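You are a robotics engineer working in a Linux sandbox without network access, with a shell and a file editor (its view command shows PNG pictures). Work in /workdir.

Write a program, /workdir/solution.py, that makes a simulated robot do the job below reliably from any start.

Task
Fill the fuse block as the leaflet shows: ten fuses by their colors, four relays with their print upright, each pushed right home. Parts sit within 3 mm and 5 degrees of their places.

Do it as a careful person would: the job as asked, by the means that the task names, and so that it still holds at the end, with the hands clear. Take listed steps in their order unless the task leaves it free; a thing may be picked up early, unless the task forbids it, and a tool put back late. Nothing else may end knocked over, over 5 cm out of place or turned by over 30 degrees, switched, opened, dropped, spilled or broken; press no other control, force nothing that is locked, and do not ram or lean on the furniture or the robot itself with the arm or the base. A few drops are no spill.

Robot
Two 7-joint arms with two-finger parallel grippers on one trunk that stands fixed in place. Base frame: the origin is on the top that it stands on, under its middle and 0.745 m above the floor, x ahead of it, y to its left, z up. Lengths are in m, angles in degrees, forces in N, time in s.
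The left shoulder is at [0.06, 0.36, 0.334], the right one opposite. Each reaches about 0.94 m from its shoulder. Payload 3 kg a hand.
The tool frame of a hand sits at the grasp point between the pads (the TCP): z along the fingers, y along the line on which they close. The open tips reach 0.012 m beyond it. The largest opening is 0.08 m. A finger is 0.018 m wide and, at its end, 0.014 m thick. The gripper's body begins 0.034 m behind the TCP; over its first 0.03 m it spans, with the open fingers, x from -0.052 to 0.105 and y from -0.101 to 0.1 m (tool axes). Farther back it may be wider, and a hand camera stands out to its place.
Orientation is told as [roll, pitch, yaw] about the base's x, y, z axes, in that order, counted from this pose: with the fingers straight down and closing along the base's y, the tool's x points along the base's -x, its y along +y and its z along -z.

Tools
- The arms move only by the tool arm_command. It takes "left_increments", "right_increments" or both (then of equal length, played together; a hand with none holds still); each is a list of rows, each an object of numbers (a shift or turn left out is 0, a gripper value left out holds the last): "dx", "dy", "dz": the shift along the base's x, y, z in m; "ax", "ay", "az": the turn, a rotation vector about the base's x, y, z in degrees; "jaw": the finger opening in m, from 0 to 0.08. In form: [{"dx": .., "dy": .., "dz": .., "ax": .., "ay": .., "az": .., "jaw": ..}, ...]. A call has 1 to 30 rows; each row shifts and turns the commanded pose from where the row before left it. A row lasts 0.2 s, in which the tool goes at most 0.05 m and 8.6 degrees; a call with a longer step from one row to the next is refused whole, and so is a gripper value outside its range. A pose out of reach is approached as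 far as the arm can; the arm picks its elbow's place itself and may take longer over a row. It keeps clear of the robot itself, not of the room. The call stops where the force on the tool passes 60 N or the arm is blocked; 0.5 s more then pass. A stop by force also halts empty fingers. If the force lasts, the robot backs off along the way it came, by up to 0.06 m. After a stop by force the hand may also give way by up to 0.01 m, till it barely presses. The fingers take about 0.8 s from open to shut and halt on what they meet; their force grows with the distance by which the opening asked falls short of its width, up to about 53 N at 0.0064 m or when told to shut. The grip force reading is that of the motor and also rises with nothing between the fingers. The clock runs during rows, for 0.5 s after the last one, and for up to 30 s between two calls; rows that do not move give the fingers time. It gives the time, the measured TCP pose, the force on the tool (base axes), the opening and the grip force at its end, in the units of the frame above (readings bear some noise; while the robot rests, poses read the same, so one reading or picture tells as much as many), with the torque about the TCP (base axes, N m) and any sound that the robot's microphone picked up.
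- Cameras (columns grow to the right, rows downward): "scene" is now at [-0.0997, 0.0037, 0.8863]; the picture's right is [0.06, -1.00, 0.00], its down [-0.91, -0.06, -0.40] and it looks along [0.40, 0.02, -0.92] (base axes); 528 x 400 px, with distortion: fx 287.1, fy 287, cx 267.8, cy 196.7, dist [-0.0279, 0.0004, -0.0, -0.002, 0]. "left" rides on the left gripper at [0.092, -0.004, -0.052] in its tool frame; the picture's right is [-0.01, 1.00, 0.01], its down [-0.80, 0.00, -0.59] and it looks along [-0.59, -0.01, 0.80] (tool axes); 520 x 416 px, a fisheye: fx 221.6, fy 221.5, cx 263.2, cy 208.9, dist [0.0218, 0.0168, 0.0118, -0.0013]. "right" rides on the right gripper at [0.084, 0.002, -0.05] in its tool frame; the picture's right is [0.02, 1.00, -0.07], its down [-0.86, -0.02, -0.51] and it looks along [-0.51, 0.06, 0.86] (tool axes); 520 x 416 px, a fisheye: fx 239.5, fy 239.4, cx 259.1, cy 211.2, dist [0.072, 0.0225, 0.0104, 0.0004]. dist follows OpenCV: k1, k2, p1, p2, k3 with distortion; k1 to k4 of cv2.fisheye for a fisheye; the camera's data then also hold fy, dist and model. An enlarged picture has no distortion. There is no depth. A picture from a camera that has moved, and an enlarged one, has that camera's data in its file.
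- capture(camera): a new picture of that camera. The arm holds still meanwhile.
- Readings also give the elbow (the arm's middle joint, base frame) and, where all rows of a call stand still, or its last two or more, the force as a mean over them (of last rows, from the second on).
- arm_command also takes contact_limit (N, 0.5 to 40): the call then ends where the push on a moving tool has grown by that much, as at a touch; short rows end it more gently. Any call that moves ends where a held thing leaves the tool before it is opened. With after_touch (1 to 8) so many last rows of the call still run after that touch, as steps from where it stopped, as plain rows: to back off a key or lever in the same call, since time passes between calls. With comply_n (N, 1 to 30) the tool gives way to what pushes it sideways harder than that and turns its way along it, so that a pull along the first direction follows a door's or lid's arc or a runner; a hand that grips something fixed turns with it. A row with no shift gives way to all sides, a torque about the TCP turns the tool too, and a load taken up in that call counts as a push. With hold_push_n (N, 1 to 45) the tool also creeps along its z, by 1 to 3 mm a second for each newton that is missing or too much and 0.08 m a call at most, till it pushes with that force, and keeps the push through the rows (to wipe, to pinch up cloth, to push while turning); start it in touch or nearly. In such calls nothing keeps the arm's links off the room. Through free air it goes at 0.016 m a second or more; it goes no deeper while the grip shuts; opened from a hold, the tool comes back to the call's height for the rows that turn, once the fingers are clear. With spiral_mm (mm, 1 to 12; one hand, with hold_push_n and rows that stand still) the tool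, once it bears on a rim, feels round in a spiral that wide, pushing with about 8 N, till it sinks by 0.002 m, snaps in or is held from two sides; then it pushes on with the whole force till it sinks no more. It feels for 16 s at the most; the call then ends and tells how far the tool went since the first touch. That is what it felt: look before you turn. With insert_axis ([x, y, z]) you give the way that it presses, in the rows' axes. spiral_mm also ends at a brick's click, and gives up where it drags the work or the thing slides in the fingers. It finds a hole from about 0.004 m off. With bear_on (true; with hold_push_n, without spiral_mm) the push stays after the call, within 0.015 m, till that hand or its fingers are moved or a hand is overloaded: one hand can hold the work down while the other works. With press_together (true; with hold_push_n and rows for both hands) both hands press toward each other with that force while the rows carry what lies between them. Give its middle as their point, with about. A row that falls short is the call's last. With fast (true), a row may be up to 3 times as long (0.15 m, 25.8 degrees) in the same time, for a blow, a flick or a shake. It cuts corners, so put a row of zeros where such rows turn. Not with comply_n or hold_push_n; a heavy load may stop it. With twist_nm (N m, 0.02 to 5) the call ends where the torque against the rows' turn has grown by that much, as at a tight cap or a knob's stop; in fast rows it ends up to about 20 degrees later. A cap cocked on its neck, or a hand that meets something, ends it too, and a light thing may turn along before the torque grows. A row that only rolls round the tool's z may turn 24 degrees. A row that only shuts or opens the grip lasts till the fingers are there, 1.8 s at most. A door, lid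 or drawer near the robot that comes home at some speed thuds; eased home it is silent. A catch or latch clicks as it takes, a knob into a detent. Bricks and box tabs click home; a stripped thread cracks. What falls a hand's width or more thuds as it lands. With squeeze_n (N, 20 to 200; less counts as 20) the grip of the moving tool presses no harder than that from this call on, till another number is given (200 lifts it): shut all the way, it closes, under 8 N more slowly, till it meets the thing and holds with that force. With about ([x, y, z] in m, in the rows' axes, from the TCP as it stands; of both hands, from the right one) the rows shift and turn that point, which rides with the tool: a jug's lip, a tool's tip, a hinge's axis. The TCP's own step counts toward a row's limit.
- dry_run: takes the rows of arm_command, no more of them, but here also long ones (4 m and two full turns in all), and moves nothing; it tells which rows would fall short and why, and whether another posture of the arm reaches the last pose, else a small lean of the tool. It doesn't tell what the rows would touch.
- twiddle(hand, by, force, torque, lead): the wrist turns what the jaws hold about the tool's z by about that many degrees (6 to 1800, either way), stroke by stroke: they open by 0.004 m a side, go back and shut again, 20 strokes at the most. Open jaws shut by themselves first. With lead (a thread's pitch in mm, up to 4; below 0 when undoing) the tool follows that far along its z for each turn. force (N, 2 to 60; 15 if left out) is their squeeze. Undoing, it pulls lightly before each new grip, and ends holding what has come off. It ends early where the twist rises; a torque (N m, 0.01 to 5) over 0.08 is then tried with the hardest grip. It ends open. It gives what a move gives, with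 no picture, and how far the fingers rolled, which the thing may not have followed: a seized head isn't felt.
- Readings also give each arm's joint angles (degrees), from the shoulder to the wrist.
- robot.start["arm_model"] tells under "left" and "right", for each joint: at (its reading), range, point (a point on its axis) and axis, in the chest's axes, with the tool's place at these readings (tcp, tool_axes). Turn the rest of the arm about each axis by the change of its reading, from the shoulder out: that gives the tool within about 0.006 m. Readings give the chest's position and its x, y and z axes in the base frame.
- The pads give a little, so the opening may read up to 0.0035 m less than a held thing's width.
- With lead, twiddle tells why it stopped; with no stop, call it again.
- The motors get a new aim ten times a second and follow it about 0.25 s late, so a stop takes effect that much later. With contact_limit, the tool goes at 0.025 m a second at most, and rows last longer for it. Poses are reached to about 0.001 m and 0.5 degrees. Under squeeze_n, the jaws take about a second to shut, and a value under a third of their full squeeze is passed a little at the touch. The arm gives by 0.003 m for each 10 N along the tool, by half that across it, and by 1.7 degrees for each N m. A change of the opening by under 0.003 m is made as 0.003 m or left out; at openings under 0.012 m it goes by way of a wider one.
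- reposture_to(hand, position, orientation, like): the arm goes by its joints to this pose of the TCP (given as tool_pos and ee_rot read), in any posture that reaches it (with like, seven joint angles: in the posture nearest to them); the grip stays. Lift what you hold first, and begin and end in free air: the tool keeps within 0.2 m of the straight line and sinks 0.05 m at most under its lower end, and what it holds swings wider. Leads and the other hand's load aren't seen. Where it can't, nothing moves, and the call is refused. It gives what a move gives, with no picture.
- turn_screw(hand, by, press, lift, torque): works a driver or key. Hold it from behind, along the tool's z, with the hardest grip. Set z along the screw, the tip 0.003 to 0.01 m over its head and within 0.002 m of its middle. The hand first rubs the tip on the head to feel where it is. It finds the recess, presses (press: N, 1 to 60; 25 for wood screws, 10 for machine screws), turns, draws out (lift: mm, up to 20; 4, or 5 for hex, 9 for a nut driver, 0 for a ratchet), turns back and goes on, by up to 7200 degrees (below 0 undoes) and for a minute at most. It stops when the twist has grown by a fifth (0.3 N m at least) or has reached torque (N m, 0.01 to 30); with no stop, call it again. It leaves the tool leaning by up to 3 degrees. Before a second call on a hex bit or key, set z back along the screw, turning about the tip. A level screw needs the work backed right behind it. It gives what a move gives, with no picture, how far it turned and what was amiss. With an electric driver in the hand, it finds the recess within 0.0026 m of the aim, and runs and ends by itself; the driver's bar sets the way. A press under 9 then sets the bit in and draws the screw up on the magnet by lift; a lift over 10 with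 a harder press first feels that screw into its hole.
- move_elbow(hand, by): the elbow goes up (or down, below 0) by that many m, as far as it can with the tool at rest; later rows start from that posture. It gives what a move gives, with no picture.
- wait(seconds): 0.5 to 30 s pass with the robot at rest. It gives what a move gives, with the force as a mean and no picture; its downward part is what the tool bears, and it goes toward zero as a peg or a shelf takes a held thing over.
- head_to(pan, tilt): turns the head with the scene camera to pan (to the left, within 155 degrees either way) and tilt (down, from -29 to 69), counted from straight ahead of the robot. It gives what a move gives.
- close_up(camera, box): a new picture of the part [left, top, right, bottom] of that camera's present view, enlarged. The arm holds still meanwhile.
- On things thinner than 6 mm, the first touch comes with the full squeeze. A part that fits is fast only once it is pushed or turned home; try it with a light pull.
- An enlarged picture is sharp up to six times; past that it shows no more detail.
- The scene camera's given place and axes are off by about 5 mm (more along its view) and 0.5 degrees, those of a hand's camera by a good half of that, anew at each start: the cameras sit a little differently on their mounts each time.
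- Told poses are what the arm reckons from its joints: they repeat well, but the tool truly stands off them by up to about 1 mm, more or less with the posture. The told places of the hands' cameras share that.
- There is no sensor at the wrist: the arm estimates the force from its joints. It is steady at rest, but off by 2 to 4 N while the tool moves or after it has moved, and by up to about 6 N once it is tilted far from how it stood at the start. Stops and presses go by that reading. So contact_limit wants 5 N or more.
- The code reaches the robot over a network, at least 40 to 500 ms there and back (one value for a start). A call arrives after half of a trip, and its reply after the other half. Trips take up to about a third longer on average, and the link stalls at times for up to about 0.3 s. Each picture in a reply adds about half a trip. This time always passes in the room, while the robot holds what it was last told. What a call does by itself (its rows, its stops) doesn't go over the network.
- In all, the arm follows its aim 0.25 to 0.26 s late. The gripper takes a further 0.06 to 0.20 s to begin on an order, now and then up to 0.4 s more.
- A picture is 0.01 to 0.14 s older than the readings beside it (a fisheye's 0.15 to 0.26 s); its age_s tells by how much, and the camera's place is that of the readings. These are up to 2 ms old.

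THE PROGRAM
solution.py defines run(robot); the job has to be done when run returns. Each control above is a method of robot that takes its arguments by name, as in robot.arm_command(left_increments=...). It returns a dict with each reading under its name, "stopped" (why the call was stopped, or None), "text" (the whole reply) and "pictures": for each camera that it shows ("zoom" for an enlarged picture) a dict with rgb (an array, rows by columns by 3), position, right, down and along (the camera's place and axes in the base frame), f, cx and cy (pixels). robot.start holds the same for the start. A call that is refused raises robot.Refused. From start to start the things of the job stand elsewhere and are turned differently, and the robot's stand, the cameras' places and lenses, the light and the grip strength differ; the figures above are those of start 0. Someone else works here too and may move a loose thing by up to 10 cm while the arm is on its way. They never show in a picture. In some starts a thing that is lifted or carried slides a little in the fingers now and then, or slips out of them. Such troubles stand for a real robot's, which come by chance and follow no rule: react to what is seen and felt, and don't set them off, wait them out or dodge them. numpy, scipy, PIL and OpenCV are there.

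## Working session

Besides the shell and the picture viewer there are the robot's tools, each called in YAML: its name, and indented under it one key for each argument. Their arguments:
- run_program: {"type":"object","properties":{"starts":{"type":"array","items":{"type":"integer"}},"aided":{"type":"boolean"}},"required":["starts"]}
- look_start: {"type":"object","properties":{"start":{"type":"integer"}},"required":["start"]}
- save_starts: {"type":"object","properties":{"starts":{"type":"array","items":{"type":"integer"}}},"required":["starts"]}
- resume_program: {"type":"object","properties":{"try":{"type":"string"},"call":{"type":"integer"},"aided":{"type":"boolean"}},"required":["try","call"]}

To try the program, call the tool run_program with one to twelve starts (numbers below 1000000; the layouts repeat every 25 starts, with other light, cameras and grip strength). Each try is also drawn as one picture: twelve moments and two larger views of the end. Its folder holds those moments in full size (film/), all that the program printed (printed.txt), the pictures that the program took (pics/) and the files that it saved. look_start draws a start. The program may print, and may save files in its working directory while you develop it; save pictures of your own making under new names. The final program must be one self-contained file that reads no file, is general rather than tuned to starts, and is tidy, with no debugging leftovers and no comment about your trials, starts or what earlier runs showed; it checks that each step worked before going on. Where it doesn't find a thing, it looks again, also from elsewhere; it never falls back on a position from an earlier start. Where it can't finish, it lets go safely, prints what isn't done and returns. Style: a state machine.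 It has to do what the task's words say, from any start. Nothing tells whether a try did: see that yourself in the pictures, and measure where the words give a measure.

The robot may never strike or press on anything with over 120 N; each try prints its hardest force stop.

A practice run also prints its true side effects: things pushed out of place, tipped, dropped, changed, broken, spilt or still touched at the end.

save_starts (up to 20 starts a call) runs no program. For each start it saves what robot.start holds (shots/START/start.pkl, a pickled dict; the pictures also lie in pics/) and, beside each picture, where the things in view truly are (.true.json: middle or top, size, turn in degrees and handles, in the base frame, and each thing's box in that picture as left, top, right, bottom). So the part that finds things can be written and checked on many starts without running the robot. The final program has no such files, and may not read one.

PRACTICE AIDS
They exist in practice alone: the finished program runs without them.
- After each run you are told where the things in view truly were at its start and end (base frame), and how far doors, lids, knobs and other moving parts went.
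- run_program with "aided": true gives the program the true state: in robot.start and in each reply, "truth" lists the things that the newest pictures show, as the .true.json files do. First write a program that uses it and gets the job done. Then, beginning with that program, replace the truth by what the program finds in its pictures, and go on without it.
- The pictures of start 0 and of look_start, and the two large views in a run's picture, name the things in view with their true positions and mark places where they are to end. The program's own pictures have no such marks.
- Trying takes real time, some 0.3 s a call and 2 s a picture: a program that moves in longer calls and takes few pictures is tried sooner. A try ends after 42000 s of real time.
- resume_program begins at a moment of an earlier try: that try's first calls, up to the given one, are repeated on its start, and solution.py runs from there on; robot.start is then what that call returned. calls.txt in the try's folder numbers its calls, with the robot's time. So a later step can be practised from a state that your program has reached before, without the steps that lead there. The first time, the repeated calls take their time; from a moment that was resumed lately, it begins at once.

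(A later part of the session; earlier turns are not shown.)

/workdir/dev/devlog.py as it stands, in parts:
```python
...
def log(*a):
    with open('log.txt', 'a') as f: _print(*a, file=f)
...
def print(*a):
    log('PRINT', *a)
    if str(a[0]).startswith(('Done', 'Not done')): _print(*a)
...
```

```bash
cd /workdir/dev; cat > zf.py <<'E'
import re,sys
a,b=(int(sys.argv[2]),int(sys.argv[3])) if len(sys.argv)>2 else (0,1e9); po=None
for l in open(f'/workdir/runs/{sys.argv[1]}/log.txt'):
    m=re.match(r'\s+#(\d+) \S+ (\S+) (\w) (\[.*?\]) (\[.*?\]) (\S+) (\[.*?\]) (\[.*?\])(.*)',l)
    if m and a<=int(m[1])<=b:
        p,f,o=eval(m[4]),eval(m[7]),float(m[6])*1e3
        if po is None or abs(o-po)>2: print('\n#%s o%.1f:'%(m[1],o),end=' ')
        po=o; s=re.search(r'limit at (\d+)',m[9]); print('%.1f/%.0f%s%s'%(p[2]*1e3,f[2],'S'*('snap' in m[9]),'!'+s[1] if s else ''),end=' ')
E
python zf.py 057_start4002; sed -n '40,46p' ../runs/057_start4002/log.txt | cut -c1-120
```

```text
#1 o0.0: 76.6/-0 
#2 o36.9: 76.5/-0 64.7/1 
#4 o26.0: 64.9/1 64.9/7 64.8/13 64.5/16 63.8/19 62.1/20 60.0/20 59.3/24 56.0/20 53.8/19 54.1/2 
#15 o36.9: 54.1/1 64.3/-0 
#17 o26.0: 64.3/0 64.3/6 64.3/12 64.1/16 63.3/18 61.6/19 59.6/19 59.2/23 55.8/19 53.9/19 54.4/2 
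#28 o36.9: 54.4/0 64.5/-0 
#30 o26.0: 64.5/0 64.5/3 64.5/12 64.3/14 63.5/18 62.1/20 60.3/20 59.7/24 59.2/28 54.2/20 53.6/26 54.0/3 
#42 o37.2: 54.0/1 64.5/-0 
#44 o26.0: 64.4/-0 64.4/6 64.4/12 64.2/13 63.8/18 61.9/19 60.0/19 59.6/24 56.2/19 53.7/18 54.2/2 
#55 o37.2: 54.1/0 96.9/0    #39 966.1 arm_c r [0.3498, -0.5242, 0.0542] [-0.2, -0.3, -1.2] 0.026 [1.8, 1.5, 20.0] [-30, 8, 0, 166, -1, 4, -26]  
   #40 967.3 arm_c r [0.3496, -0.5241, 0.0536] [-0.2, -0.2, -1.2] 0.026 [-0.2, 2.6, 25.6] [-30, 8, 0, 166, -1, 4, -26]  
   #41 968.4 arm_c r [0.3496, -0.5241, 0.054] [-0.2, -0.2, -1.2] 0.026 [1.4, 0.9, 2.6] [-30, 8, 0, 166, -1, 5, -27]  
   #42 969.7 arm_c r [0.3496, -0.524, 0.054] [-0.2, -0.2, -1.2] 0.0372 [2.2, 0.3, 1.2] [-30, 8, 0, 166, -1, 5, -26]  
   #43 971.0 arm_c r [0.3494, -0.524, 0.0645] [-0.2, -0.2, -1.2] 0.0372 [2.6, -0.1, -0.5] [-31, 5, 1, 167, -1, 7, -27]  
   #44 972.4 arm_c r [0.3494, -0.5239, 0.0644] [0.3, 0.1, -1.2] 0.026 [2.0, 1.1, -0.4] [-31, 5, 2, 166, 0, 8, -28]  
   #45 973.7 arm_c r [0.3494, -0.5239, 0.0644] [0.3, 0.1, -1.2] 0.026 [0.5, 1.2, 5.7] [-31, 5, 2, 166, 0, 8, -28]  
```

```bash
cd /workdir; ls dev dev/src; wc -l dev/src/*
```

```text
dev:
a.txt
b.txt
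ba.py
base.py
build.sh
cache_012_start0.pkl
cache_012_start1.pkl
cache_012_start10.pkl
cache_012_start11.pkl
cache_012_start2.pkl
cache_012_start3.pkl
cache_012_start5.pkl
cache_012_start6.pkl
cache_012_start7.pkl
cache_012_start8.pkl
cache_012_start9.pkl
cache_013_start12.pkl
cache_013_start13.pkl
cache_013_start14.pkl
cache_013_start15.pkl
cache_013_start16.pkl
cache_013_start17.pkl
cache_013_start18.pkl
cache_013_start19.pkl
cache_013_start20.pkl
cache_013_start21.pkl
cache_013_start22.pkl
cache_013_start29.pkl
calls.py
cases0.pkl
chk.py
col.pkl
devlog.py
e1.py
e2.py
e3.py
e4.py
e5.py
e6.py
e7.py
ed.py
endchk.py
ends.py
exp_handover.py
fake.py
final_036.py
final_045.py
g.py
ghost_034_start211_1257.pkl
ghost_035_start207_1027.pkl
ghost_035_start231_922.pkl
ghost_043_start1005_1415.pkl
ghost_043_start1024_1349.pkl
ghost_043_start1024_886.pkl
ghost_044_start2001_991.pkl
ghost_044_start2017_969.pkl
ins.py
ins2.py
ins3.py
ins4.py
lib.py
lint.py
m0.png
m1.png
m2.png
mont.py
moves.pkl
o1
o2
pc.py
picks.py
post.pkl
pp.py
pv.py
recal.py
recal2.py
refus.py
res0.pkl
res1.pkl
s0.txt
s1.txt
sim.py
sim0.txt
sim1.txt
slips.py
snaps.py
solution_019.py
src
src_014
src_030
src_033
src_036
src_043
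src_045
t.png
t0.png
t1.png
t1.py
t10.py
t11.py
t12.py
t13.py
t14.py
t15.py
t16.py
t17.py
t18.py
t19.py
t2.png
t2.py
t20.py
t21.py
t22.py
t23.py
t24.py
t25.py
t26.py
t27.py
t28.py
t29.py
t3.py
t30.py
t31.py
t32.py
t33.py
t34.py
t35.py
t36.py
t37.py
t38.py
t39.py
t4.py
t40.py
t41.py
t42.py
t43.py
t5.py
t6.py
t7.py
t8.py
t9.py
tconf.py
tdrag.py
tedge.py
tghost.py
tghost2.py
tile.py
tilt.py
top.py
tops.pkl
tpins.py
tprint.py
tr.py
trace.py
track.py
tri.py
tseat.py
tseat0.pkl
tseat1.pkl
tside.py
v.py
w1.py
w2.py
w3.py
w4.py
w5.py
x_cling.py
x_cling0.py
x_depth.py
x_fault.py
x_letgo.py
x_probe.py
x_push.py
x_roll.py
x_sides.py
x_snap.py
x_snap2.py
x_stick.py
x_stuck.py
x_survey.py
x_tilt.py
x_tips.py
zf.py

dev/src:
a_geom.py
b_arm.py
c_cam.py
d_rig.py
e_block.py
f_parts.py
g_scene.py
h_plan.py
i_eyes.py
j_job.py
    81 dev/src/a_geom.py
   172 dev/src/b_arm.py
    60 dev/src/c_cam.py
   288 dev/src/d_rig.py
   201 dev/src/e_block.py
   217 dev/src/f_parts.py
   149 dev/src/g_scene.py
   457 dev/src/h_plan.py
   167 dev/src/i_eyes.py
   462 dev/src/j_job.py
  2254 total
```

```bash
cd /workdir; cat dev/src/j_job.py
```

```text
# ---------------------------------------------------------------- the job

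class State(Enum):
    FIND_LEAFLETS = auto()
    FIND_BLOCK = auto()
    READ_LEAFLET = auto()
    SURVEY = auto()
    CHOOSE = auto()
    DRAG = auto()
    PICK = auto()
    LAY = auto()
    HAND_OVER = auto()
    INSERT = auto()
    PRESS = auto()
    INSPECT = auto()
    RECOVER = auto()
    FINISH = auto()
    END = auto()


MOST_LOOKS, MOST_TRIES, MOST_PRESSES, MOST_RELEASES, MOST_TROUBLES, MOST_SECONDS = 4, 16, 3, 8, 60, 9000
BAD_PICTURE = ValueError, IndexError, cv2.error  # how the numerics fail on a picture that shows nothing of use
GENTLY = 20  # squeeze in N for a part that the fingers may meet askew
LIGHT_PUSH, FIRM_PUSH = 20, 50  # N


class Job:
    """The state machine. Each state is the method of that name, and returns the next state."""

    def __init__(self, robot):
        self.rig = Rig(robot)
        self.sheets = []
        self.scene = self.eyes = self.planner = None
        self.seat = self.aim_seat = self.part = self.plan = self.holder = self.grip = None
        self.looks = self.fumbles = self.troubles = 0

    def run(self):
        state = State.FIND_LEAFLETS
        while state is not State.END:
            log('==', state.name, self.seat or '')  # DEV
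            try:
                state = getattr(self, state.name.lower())()
            except (Trouble, *BAD_PICTURE) as trouble:
                print(f"{state.name}: {trouble}")
                log('TROUBLE', state.name, trouble)  # DEV
                state = self.after_trouble(state)
            if state in (State.SURVEY, State.CHOOSE) and self.rig.now["time_s"] > MOST_SECONDS:
                state = State.FINISH

    def after_trouble(self, state):
        self.troubles += 1
        if state is State.FINISH:
            return State.END
        if state in (State.FIND_LEAFLETS, State.FIND_BLOCK, State.READ_LEAFLET):
            self.looks += 1
            return state if self.looks < 2 * MOST_LOOKS else State.FINISH
        return State.RECOVER if self.troubles < MOST_TROUBLES else State.FINISH

    def find_leaflets(self):
        """Look ahead from near the robot. The leaflets, and any wall that may stand behind them, bound the room to work in."""
        rig, pictures = self.rig, []
        for hand in HANDS:
            raised = rig.pose(hand).shifted(UP * (0.38 - rig.pose(hand).p[2]))
            rig.slide(hand, raised)
            rig.slide(hand, raised.shifted(EX * min(0, 0.44 - raised.p[0])))
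        rig.obstacles, rig.floor = TRUNK + [wall(0.56 * EX), Box(Pose([0.85, 0, 0.14]), np.array([0.37, 1.5, 0.16]))], 0.2
        for hand in HANDS:
            rig.park(OTHER[hand])
            rig.travel(hand, Pose([0.4, SIDE[hand] * (0.2, 0.3, 0.12)[self.looks % 3], 0.42], hand_axes(0, -25)))
            pictures.append(rig.capture(hand))
        self.sheets = sorted(spot_sheets(pictures, -0.005), key=lambda sheet: sheet.pose.p[1])
        if len(self.sheets) < (2 if self.looks < 2 else 1):
            raise Trouble("the leaflets weren't found")
        corners = np.vstack([sheet.part(0, 0, 1, 1) for sheet in self.sheets])
        walls = [wall(corners, yaw) for yaw in (-8, 0, 8)]
        rig.obstacles, rig.floor = TRUNK + [sheet.box for sheet in self.sheets] + walls, TRAVEL_HEIGHT
        self.looks = 0
        return State.FIND_BLOCK

    def find_block(self):
        """Find the block, and calibrate both cameras on its slots."""
        rig, sightings = self.rig, []
        places = [sheet.pose.p[1] + shift for sheet in self.sheets for shift in (-0.05, -0.2, 0.1)]
        eye = np.array([0.38, places[self.looks % len(places)], 0.45])
        rig.park("left")
        rig.view("right", eye, eye - UP, 0)
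        block = spot_block(rig.capture("right"))
        picture = rig.zoom("right", block.at(BLOCK_MIDDLE * [1, 1, 0] + grid((-0.19, 0.19), (-0.13, 0.13), [0])))
        block, slots, _ = match_slots(picture, block, 0.07)
        if len(slots) < 10:
            raise Trouble("the block wasn't found")
        for hand in ("right", "left"):
            rig.park(OTHER[hand])
            centre, whites = block.at(SLOT_MIDDLES.mean(0)), []
            for azimuth, tilt, yaw, distance in ((90, 40, 0, 0.2), (-90, 40, 0, 0.2), (0, 0, 0, 0.42),
                                                 (180, 25, 90, 0.2), (180, 15, 160, 0.25)):
                with suppress(NoWay):
                    rig.view(hand, orbit(centre, azimuth, tilt, distance), centre, -SIDE[hand] * yaw)
                    picture = rig.zoom(hand, block.at(SLOT_MIDDLES * 1.15))
                    _, slots, pixels = match_slots(picture, block)
                    if len(slots) >= 20:
                        sightings.append((picture, slots, pixels))
                        whites.append(white_of_print(picture, block))
            if len(whites) < 2:
                raise Trouble(f"the {hand} camera doesn't make out the block's slots")
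            rig.mount[hand].white = np.mean(whites, 0)
            block, misfit = calibrate(sightings, block, list(rig.mount.values()))
            log('CAL', len(whites), block.pose.p.round(4), block.table, block.scale, misfit, [(m.error.p.round(4), rotvec(m.error.R).round(2)) for m in rig.mount.values()])  # DEV
            if misfit > MM:
                raise Trouble("the views of the block don't agree")
        # Furniture may stand beside the table, so the arms don't swing far out either.
        rig.obstacles += [wall(np.array([block.pose.p + 0.75 * side * EY, 0.82 * side * EY]), 90 * side) for side in (1, -1)]
        self.scene = Scene(block, self.sheets)
        self.eyes, self.planner, self.looks = Eyes(rig, self.scene), Planner(rig, self.scene), 0
        return State.READ_LEAFLET

    def read_leaflet(self):
        rig = self.rig
        sheets = sorted(self.sheets, key=lambda sheet: abs(sheet.pose.p[1] - self.scene.block.pose.p[1]))
        sheet = sheets[self.looks // 3 % len(sheets)]
        hand = "right" if sheet.pose.p[1] < 0 else "left"
        eye = sheet.part(0, 0, 1, 1).mean(0) + 0.36 * unit(sheet.pose.R @ [(0, 0.3, -0.3)[self.looks % 3], 0, 1] + 0.3 * UP)
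        rig.park(OTHER[hand])
        rig.view(hand, eye, sheet.part(0, 0, 1, 0.4).mean(0), heading(sheet.pose.R[:, 0]) + 90)
        seats = read_plan(rig.zoom(hand, sheet.part(*PLAN_PANEL)), sheet)
        self.scene.seats, self.looks = read_steps(rig.zoom(hand, sheet.part(0, 0, 1.05, 1)), sheet, seats), 0
        log('SEATS', [(str(s)[:8], s.step) for s in self.scene.seats])  # DEV
        return State.SURVEY

    def survey(self):
        self.eyes.survey(self.looks)
        self.looks += 1
        if not self.scene.complete(surely=self.looks < 2) and self.looks < MOST_LOOKS:
            return State.SURVEY
        self.looks = 0
        return State.CHOOSE

    def choose(self):
        """Take the next seat in the leaflet's order and plan for its part. Parts that the block would shut in are moved first."""
        scene, matches = self.scene, self.scene.matches()
        seats = [seat for seat in scene.seats if seat in matches and seat.tries < MOST_TRIES]
        if not seats:
            return State.INSPECT
        later = [] if any(seat.filled for seat in scene.seats) else seats[1:]
        early = next((seat for seat in later if seat.tries < 5 and self.planner.cramped(matches[seat])), None)
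        self.seat = early or seats[0]
        self.seat.tries += 1
        self.part, self.plan = self.planner.fetch(matches[self.seat], None if early else self.seat)
        log('PLAN', self.seat, 'early' * bool(early), self.plan.job, self.plan.hand, '%.1f' % self.plan.cost, self.part.pose.p.round(3), np.round(self.plan.shift, 3))  # DEV
        if not self.plan:
            self.seat.tries += 2
            scene.remove(self.part)
            raise Trouble(f"there is no way to get the part for {self.seat}")
        return State.PICK if self.plan.grip else State.DRAG

    def go_above(self, plan):
        self.planner.failed.append(plan)
        self.rig.park(OTHER[plan.hand])
        self.rig.approach(plan.hand, plan.route(), plan.posture)
        self.rig.move(plan.hand, above(plan.tool), jaw=None if self.holder else plan.opening)

    def go_to_part(self):
        """Go above the chosen part and look at it. Returns the plan's tool pose, corrected, or None if the part isn't there."""
        planned = self.part.pose
        self.go_above(self.plan)
        if self.eyes.confirm(self.plan.hand, self.part):
            return self.part.pose @ planned.inverse() @ self.plan.tool
        return None

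    def lower(self, hand, tool, careful=0.045):
        """Go straight down, the last part by feel. Returns how far short of the pose the hand stopped."""
        rig = self.rig
        if rig.pose(hand).p[2] > tool.p[2] + careful:
            rig.move(hand, tool.shifted(careful * UP), 0.02)
        arrived = rig.slide(hand, tool, 4 * MM, contact_limit=9)
        if not (arrived or rig.now["stopped"] or rig.now[hand + "_ft_force"][2] > 5):
            raise NoWay(f"the {hand} hand can't get down there")
        return rig.pose(hand).p[2] - tool.p[2]

    def rise(self, hand):
        """Go up to travelling height, as far as the arm allows. An arm that is too near itself for that unfolds a little."""
        rig = self.rig
        for _ in range(3):
            target = above(rig.aim[hand])
            if rig.aim[hand].gap(target)[0] < MM or rig.slide(hand, target, 0.015):
                break
            outward = unit((rig.aim[hand].p - rig.chain[hand].point[0]) * [1, 1, 0])
            rig.slide(hand, rig.aim[hand].shifted(0.012 * (outward + UP)), 6 * MM)
        if rig.aim[hand].gap(entry(hand, rig.aim[hand]))[0] > MM:
            rig.slide(hand, entry(hand, rig.aim[hand]))

    def holds(self, hand, grip):
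        return abs(self.rig.opening(hand) + MM - grip_width(self.part.shape, grip)) < 3.5 * MM

    def let_go(self, hand, opening):
        """Open the fingers, dip them so that the table strips off a part that clings, lift them and feel that they are empty."""
        rig, low = self.rig, self.rig.aim[hand]
        for _ in range(MOST_RELEASES):
            rig.jaw(hand, opening)
            self.holder = None
            rig.slide(hand, rig.aim[hand].shifted(-6 * MM * UP), MM, contact_limit=6)
            rig.move(hand, low.shifted(0.05 * UP), 0.015)
            rig.jaw(hand, 0, GENTLY)
            if rig.opening(hand) < 3 * MM:
                return
            self.lower(hand, low)
        raise Trouble(f"the {self.part.shape.name} clings to the fingers")

    def look_again(self, hand, pose):
        """Take the hand away, and see how the part lies that should be at pose now."""
        self.scene.remove(self.part)
        self.rise(hand)
        part = self.eyes.study(self.part.shape, pose)
        self.scene.add(part)
        return State.CHOOSE if part and self.scene.sure(part) and self.scene.complete() else State.SURVEY

    def missed(self):
        """The chosen part wasn't where it had been seen."""
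        self.scene.misses.append(self.part.pose.p)
        return self.look_again(self.plan.hand, self.part.pose)

    def bumped(self):
        """The fingers came down on something. The other hand, or the hand turned round, would fare no better."""
        self.planner.failed += [replace(self.plan, hand=hand, tool=self.plan.tool @ Pose(R=turn(UP, half)))
                                for hand in HANDS for half in (0, 180)]
        return self.look_again(self.plan.hand, self.part.pose)

    def drag(self):
        """Draw a part along the table, out of a tight place."""
        rig, plan, hand = self.rig, self.plan, self.plan.hand
        tool, reach = self.go_to_part(), (0 if plan.job == "pinch" else 6 * MM)
        if not tool:
            return self.missed()
        if abs(self.lower(hand, tool.shifted(-reach * UP)) - reach) > 4 * MM:
            return self.bumped()
        self.scene.remove(self.part)
        if plan.job == "pinch":
            rig.jaw(hand, 0, GENTLY)
            rig.slide(hand, rig.aim[hand].shifted(plan.shift + 2 * MM * UP), 4 * MM, contact_limit=15)
            self.let_go(hand, plan.opening)
        else:
            rig.slide(hand, rig.aim[hand].shifted(plan.shift), 3 * MM, hold_push_n=8, insert_axis=[0, 0, -1])
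        return self.look_again(hand, plan.goal)

    def pick(self):
        rig, hand, grip = self.rig, self.plan.hand, self.plan.grip
        tool = self.go_to_part()
        if not tool:
            return self.missed()
        if self.lower(hand, tool) > 2 * MM:
            return self.bumped()
        rig.jaw(hand, 0)
        if abs(grip.R[2, 1]) > 0.9:
            # Taken by its length, the part may have one pad between its pins.
            middle = np.clip(self.part.shape.half[2] - (rig.opening(hand) + MM) / 2, grip.p[2], 0)
            grip = Pose([*grip.p[:2], middle], grip.R)
        if not self.holds(hand, grip):
            self.let_go(hand, self.plan.opening)
            return self.missed()
        self.aim_seat = self.scene.seat_for(self.part)
        self.scene.remove(self.part)
        self.holder, self.grip, self.fumbles = hand, grip, 0
        self.rise(hand)
        self.look_at_grip()
        return self.onward()

    def onward(self):
        use = grip_use(self.part.shape, self.grip) if self.plan.job == "fit" else "move"
        return {"insert": State.INSERT, "give": State.HAND_OVER, "move": State.LAY}[use]

    def look_at_grip(self, hands=None):
        """See how the part sits in the fingers, and which way up its print is."""
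        part, tool = self.part, self.rig.pose(self.holder)
        if not self.holds(self.holder, self.grip):
            raise Trouble(f"the {part.shape.name} has left the fingers")
        middle = (tool @ self.grip.inverse()).backed(5 * MM).p
        pictures = [self.eyes.close_up(hand, middle, 0.045) for hand in hands or [self.holder]]
        self.grip = self.eyes.grip_seen(self.holder, part.shape, self.grip, pictures)
        if part.shape.name == "relay" and (upright := upright_print(pictures, part.shape, tool @ self.grip.inverse())):
            self.grip, part.print_read = upright.inverse() @ tool, True

    def lay(self):
        hand = self.holder
        plan = self.planner.laying(hand, self.grip, self.part, self.aim_seat)
        if not plan:
            raise Trouble(f"there is no place to lay the {self.part.shape.name}")
        self.go_above(plan)
        if self.lower(hand, plan.tool, 0.035) > 7 * MM:
            raise Trouble("something lies where the part was to go")
        self.let_go(hand, plan.opening)
        self.planner.failed.pop()
        if self.aim_seat:
            self.aim_seat.layings += 1
        return self.look_again(hand, plan.goal)

    def hand_over(self):
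        """The other hand takes the part by its top."""
        rig, shape, giver, taker = self.rig, self.part.shape, self.holder, OTHER[self.holder]
        giving, taking = self.planner.meeting(giver, shape, self.grip)
        log('MEET %.1f %.1f' % (giving.cost, taking.cost), taking.tool.p)  # DEV
        rig.travel(giver, giving.tool, giving.posture)
        rig.travel(taker, taking.tool.backed(0.09), taking.posture)
        rig.move(taker, taking.tool.backed(0.035), jaw=0.045)
        self.look_at_grip(HANDS)
        if grip_use(shape, self.grip) != "give":
            raise Trouble(f"the {shape.name} has slid in the fingers")
        grip = taking_grip(shape, self.grip)
        tool = rig.pose(giver) @ self.grip.inverse() @ grip
        rig.move(taker, tool.backed(0.02), 0.01)
        rig.slide(taker, tool, 4 * MM, contact_limit=10)
        if rig.pose(taker).gap(tool)[0] > 3 * MM:
            raise Trouble("the hands met too soon")
        rig.jaw(taker, 0)
        if not self.holds(taker, grip):
            raise Trouble(f"the {taker} hand missed the {shape.name}")
        self.holder, self.grip = taker, grip
        rig.jaw(giver, 0.045)
        rig.move(giver, rig.aim[giver].backed(0.09))
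        return State.INSERT

    def insert(self):
        """Feel the pins into their slots, and push the part in till it stands firm."""
        rig, hand, part, seat = self.rig, self.holder, self.part, self.seat
        plan = self.planner.insertion(hand, self.grip, seat, part)
        if not plan or (part.shape.name == "relay" and not part.print_read):
            return State.LAY
        self.go_above(plan)
        pins, snaps = part.shape.pin_length, rig.snaps
        for spiral in (4, 3, 6):
            rig.move(hand, (plan.goal @ self.grip).shifted((pins + 0.03) * UP), 0.015)
            self.look_at_grip()
            if grip_use(part.shape, self.grip) != "insert":
                raise Trouble(f"the {part.shape.name} has slid in the fingers")
            tool = plan.goal @ self.grip
            if self.lower(hand, tool.shifted((pins + 2 * MM) * UP)) > 2 * MM:
                raise Trouble(f"something is in the way over {seat}")
            rig.slide(hand, tool, 2 * MM, contact_limit=6)
            rig.slide(hand, rig.aim[hand], hold_push_n=14, spiral_mm=spiral, insert_axis=[0, 0, -1])
            log('ENTERED %.1f' % ((pins - rig.pose(hand).p[2] + tool.p[2]) / MM))  # DEV
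            if rig.snaps > snaps or rig.pose(hand).p[2] - tool.p[2] < pins - 2.2 * MM:
                break
        else:
            raise Trouble(f"the {part.shape.name} won't go into its seat")
        if rig.snaps == snaps:
            rig.push(hand, LIGHT_PUSH)
        log('INSERTED', rig.snaps > snaps, ((rig.pose(hand).p - tool.p) @ tool.R / MM).round(1))  # DEV
        if rig.snaps == snaps and rig.has_play(hand):
            print(f"INSERT: the pins aren't in their slots, so the {part.shape.name} is laid down and taken anew")
            self.rise(hand)
            self.look_at_grip()
            return State.LAY
        rig.jaw(hand, plan.opening)
        self.holder, seat.filled, seat.snapped, seat.presses = None, True, rig.snaps > snaps, 0
        self.planner.forget()
        self.rise(hand)
        return State.CHOOSE if seat.snapped and seat.kind == "fuse" else State.PRESS

    def press(self):
        """Feel with the shut fingertips that the part stands in its seat, and push it in till it snaps.

        A part that has snapped is pressed on its top, as a relay can do so a little askew."""
        rig, seat, snapped = self.rig, self.seat, self.seat.snapped
        seat.presses += 1
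        plan = self.planner.pressing(seat)
        if not plan:
            raise Trouble(f"{seat} can't be reached")
        self.go_above(plan)
        shape, snaps, beyond = self.scene.shapes[seat.kind], rig.snaps, 7 * MM
        height = self.lower(plan.hand, plan.tool.shifted(-beyond * UP)) - beyond
        log('TOP %.1f' % (height / MM))  # DEV
        seat.filled = snapped or -beyond / 2 < height < shape.pin_length - 2 * MM
        if snapped:
            rig.push(plan.hand, FIRM_PUSH)
        elif seat.filled and rig.snaps == snaps:
            self.push_by_sides(plan, shape, height)
        seat.snapped |= rig.snaps > snaps
        self.rise(plan.hand)
        self.planner.forget()
        if not seat.filled:
            raise Trouble(f"{seat} doesn't stand in its seat")
        if not seat.snapped:
            return State.INSPECT
        return State.CHOOSE if snapped or seat.kind == "fuse" else State.PRESS

    def push_by_sides(self, plan, shape, height):
        """Push in a part that stands out by height, with a grip just hard enough for that.

        When a stiff part snaps, the flexed arm springs after it. Such a grip then slips, and so caps the blow."""
        rig, hand, snaps, opening = self.rig, plan.hand, self.rig.snaps, 2 * shape.half[1] + 10 * MM
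        rig.move(hand, plan.tool.shifted((height + 4 * MM) * UP))
        rig.jaw(hand, opening)
        for squeeze in (24, 32, 42, 55):
            if self.lower(hand, plan.tool.shifted((height - 8 * MM) * UP)) > 2 * MM:
                break
            rig.jaw(hand, 0, squeeze)
            force = rig.push(hand, FIRM_PUSH, plan.tool.p[2] - 12 * MM)
            rig.jaw(hand, opening)
            if rig.snaps > snaps or force > FIRM_PUSH:
                break

    def inspect(self):
        """Look whether each part that was put in is there and right home. One that stays jammed is to be taken anew."""
        scene, proud = self.scene, []
        for side in (-1, 1):
            seats = [seat for seat in scene.seats if seat.filled and SEATS[seat.kind][seat.number][0] * side > 0]
            pictures = self.eyes.views_of(scene.block.at([0.056 * side, 0.028, 0.03]), reach=0.09) if seats else []
            for seat in seats:
                height, may_press = self.eyes.standing_out(seat, pictures), seat.presses < MOST_PRESSES
                seat.home = height < 2.5 * MM
                seat.filled = height < scene.shapes[seat.kind].pin_length - 1.5 * MM and (seat.home or seat.snapped or may_press)
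                if not seat.filled:
                    raise Trouble(f"{seat} isn't in its seat")
                if may_press and not (seat.home and seat.snapped):
                    proud.append(seat)
        if proud:
            self.seat = proud[0]
            return State.PRESS
        return State.CHOOSE if any(seat.tries < MOST_TRIES for seat in scene.matches()) else State.FINISH

    def recover(self):
        """Get both hands up and apart. With a part in hand try once more, then lay it down; look for a part that is lost."""
        rig = self.rig
        if self.holder and not self.holds(self.holder, self.grip):
            self.holder = None
        for hand in sorted(HANDS, key=lambda hand: hand == self.holder):
            rig.aim[hand] = rig.pose(hand)
            if hand != self.holder and rig.now[hand + "_finger_force"] > 10:
                rig.jaw(hand, min(rig.opening(hand) + 8 * MM, 0.08))
            if hand != self.holder and rig.pose(hand).gap(rig.pose(OTHER[hand]))[0] < 0.1:
                rig.move(hand, rig.aim[hand].backed(0.07))
            self.rise(hand)
        if self.holder:
            self.fumbles += 1
            return self.onward() if self.fumbles < 2 else State.LAY
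        if self.seat and self.seat.filled and not (self.seat.snapped or self.seat.home) and self.seat.presses < MOST_PRESSES:
            return State.PRESS
        return State.CHOOSE if self.scene.complete(surely=True) else State.SURVEY

    def finish(self):
        """Let go, clear the hands and tell what isn't done."""
        rig = self.rig
        with suppress(Trouble):
            if self.holder:
                self.lower(self.holder, Pose([*rig.pose(self.holder).p[:2], 0], rig.pose(self.holder).R), 0.12)
                rig.jaw(self.holder, 0.05)
        for hand in HANDS:
            with suppress(Trouble):
                self.rise(hand)
                rig.park(hand)
        if not self.scene or not self.scene.seats:
            print("Not done: nothing was put in, as the block or its leaflet wasn't made out.")
        elif missing := [str(seat) for seat in self.scene.seats if not (seat.filled and seat.home)]:
            print("Not done:", "; ".join(missing))
        else:
            print("Done: all fuses and relays are right home.")
        return State.END


def run(robot):
    Job(robot).run()
```

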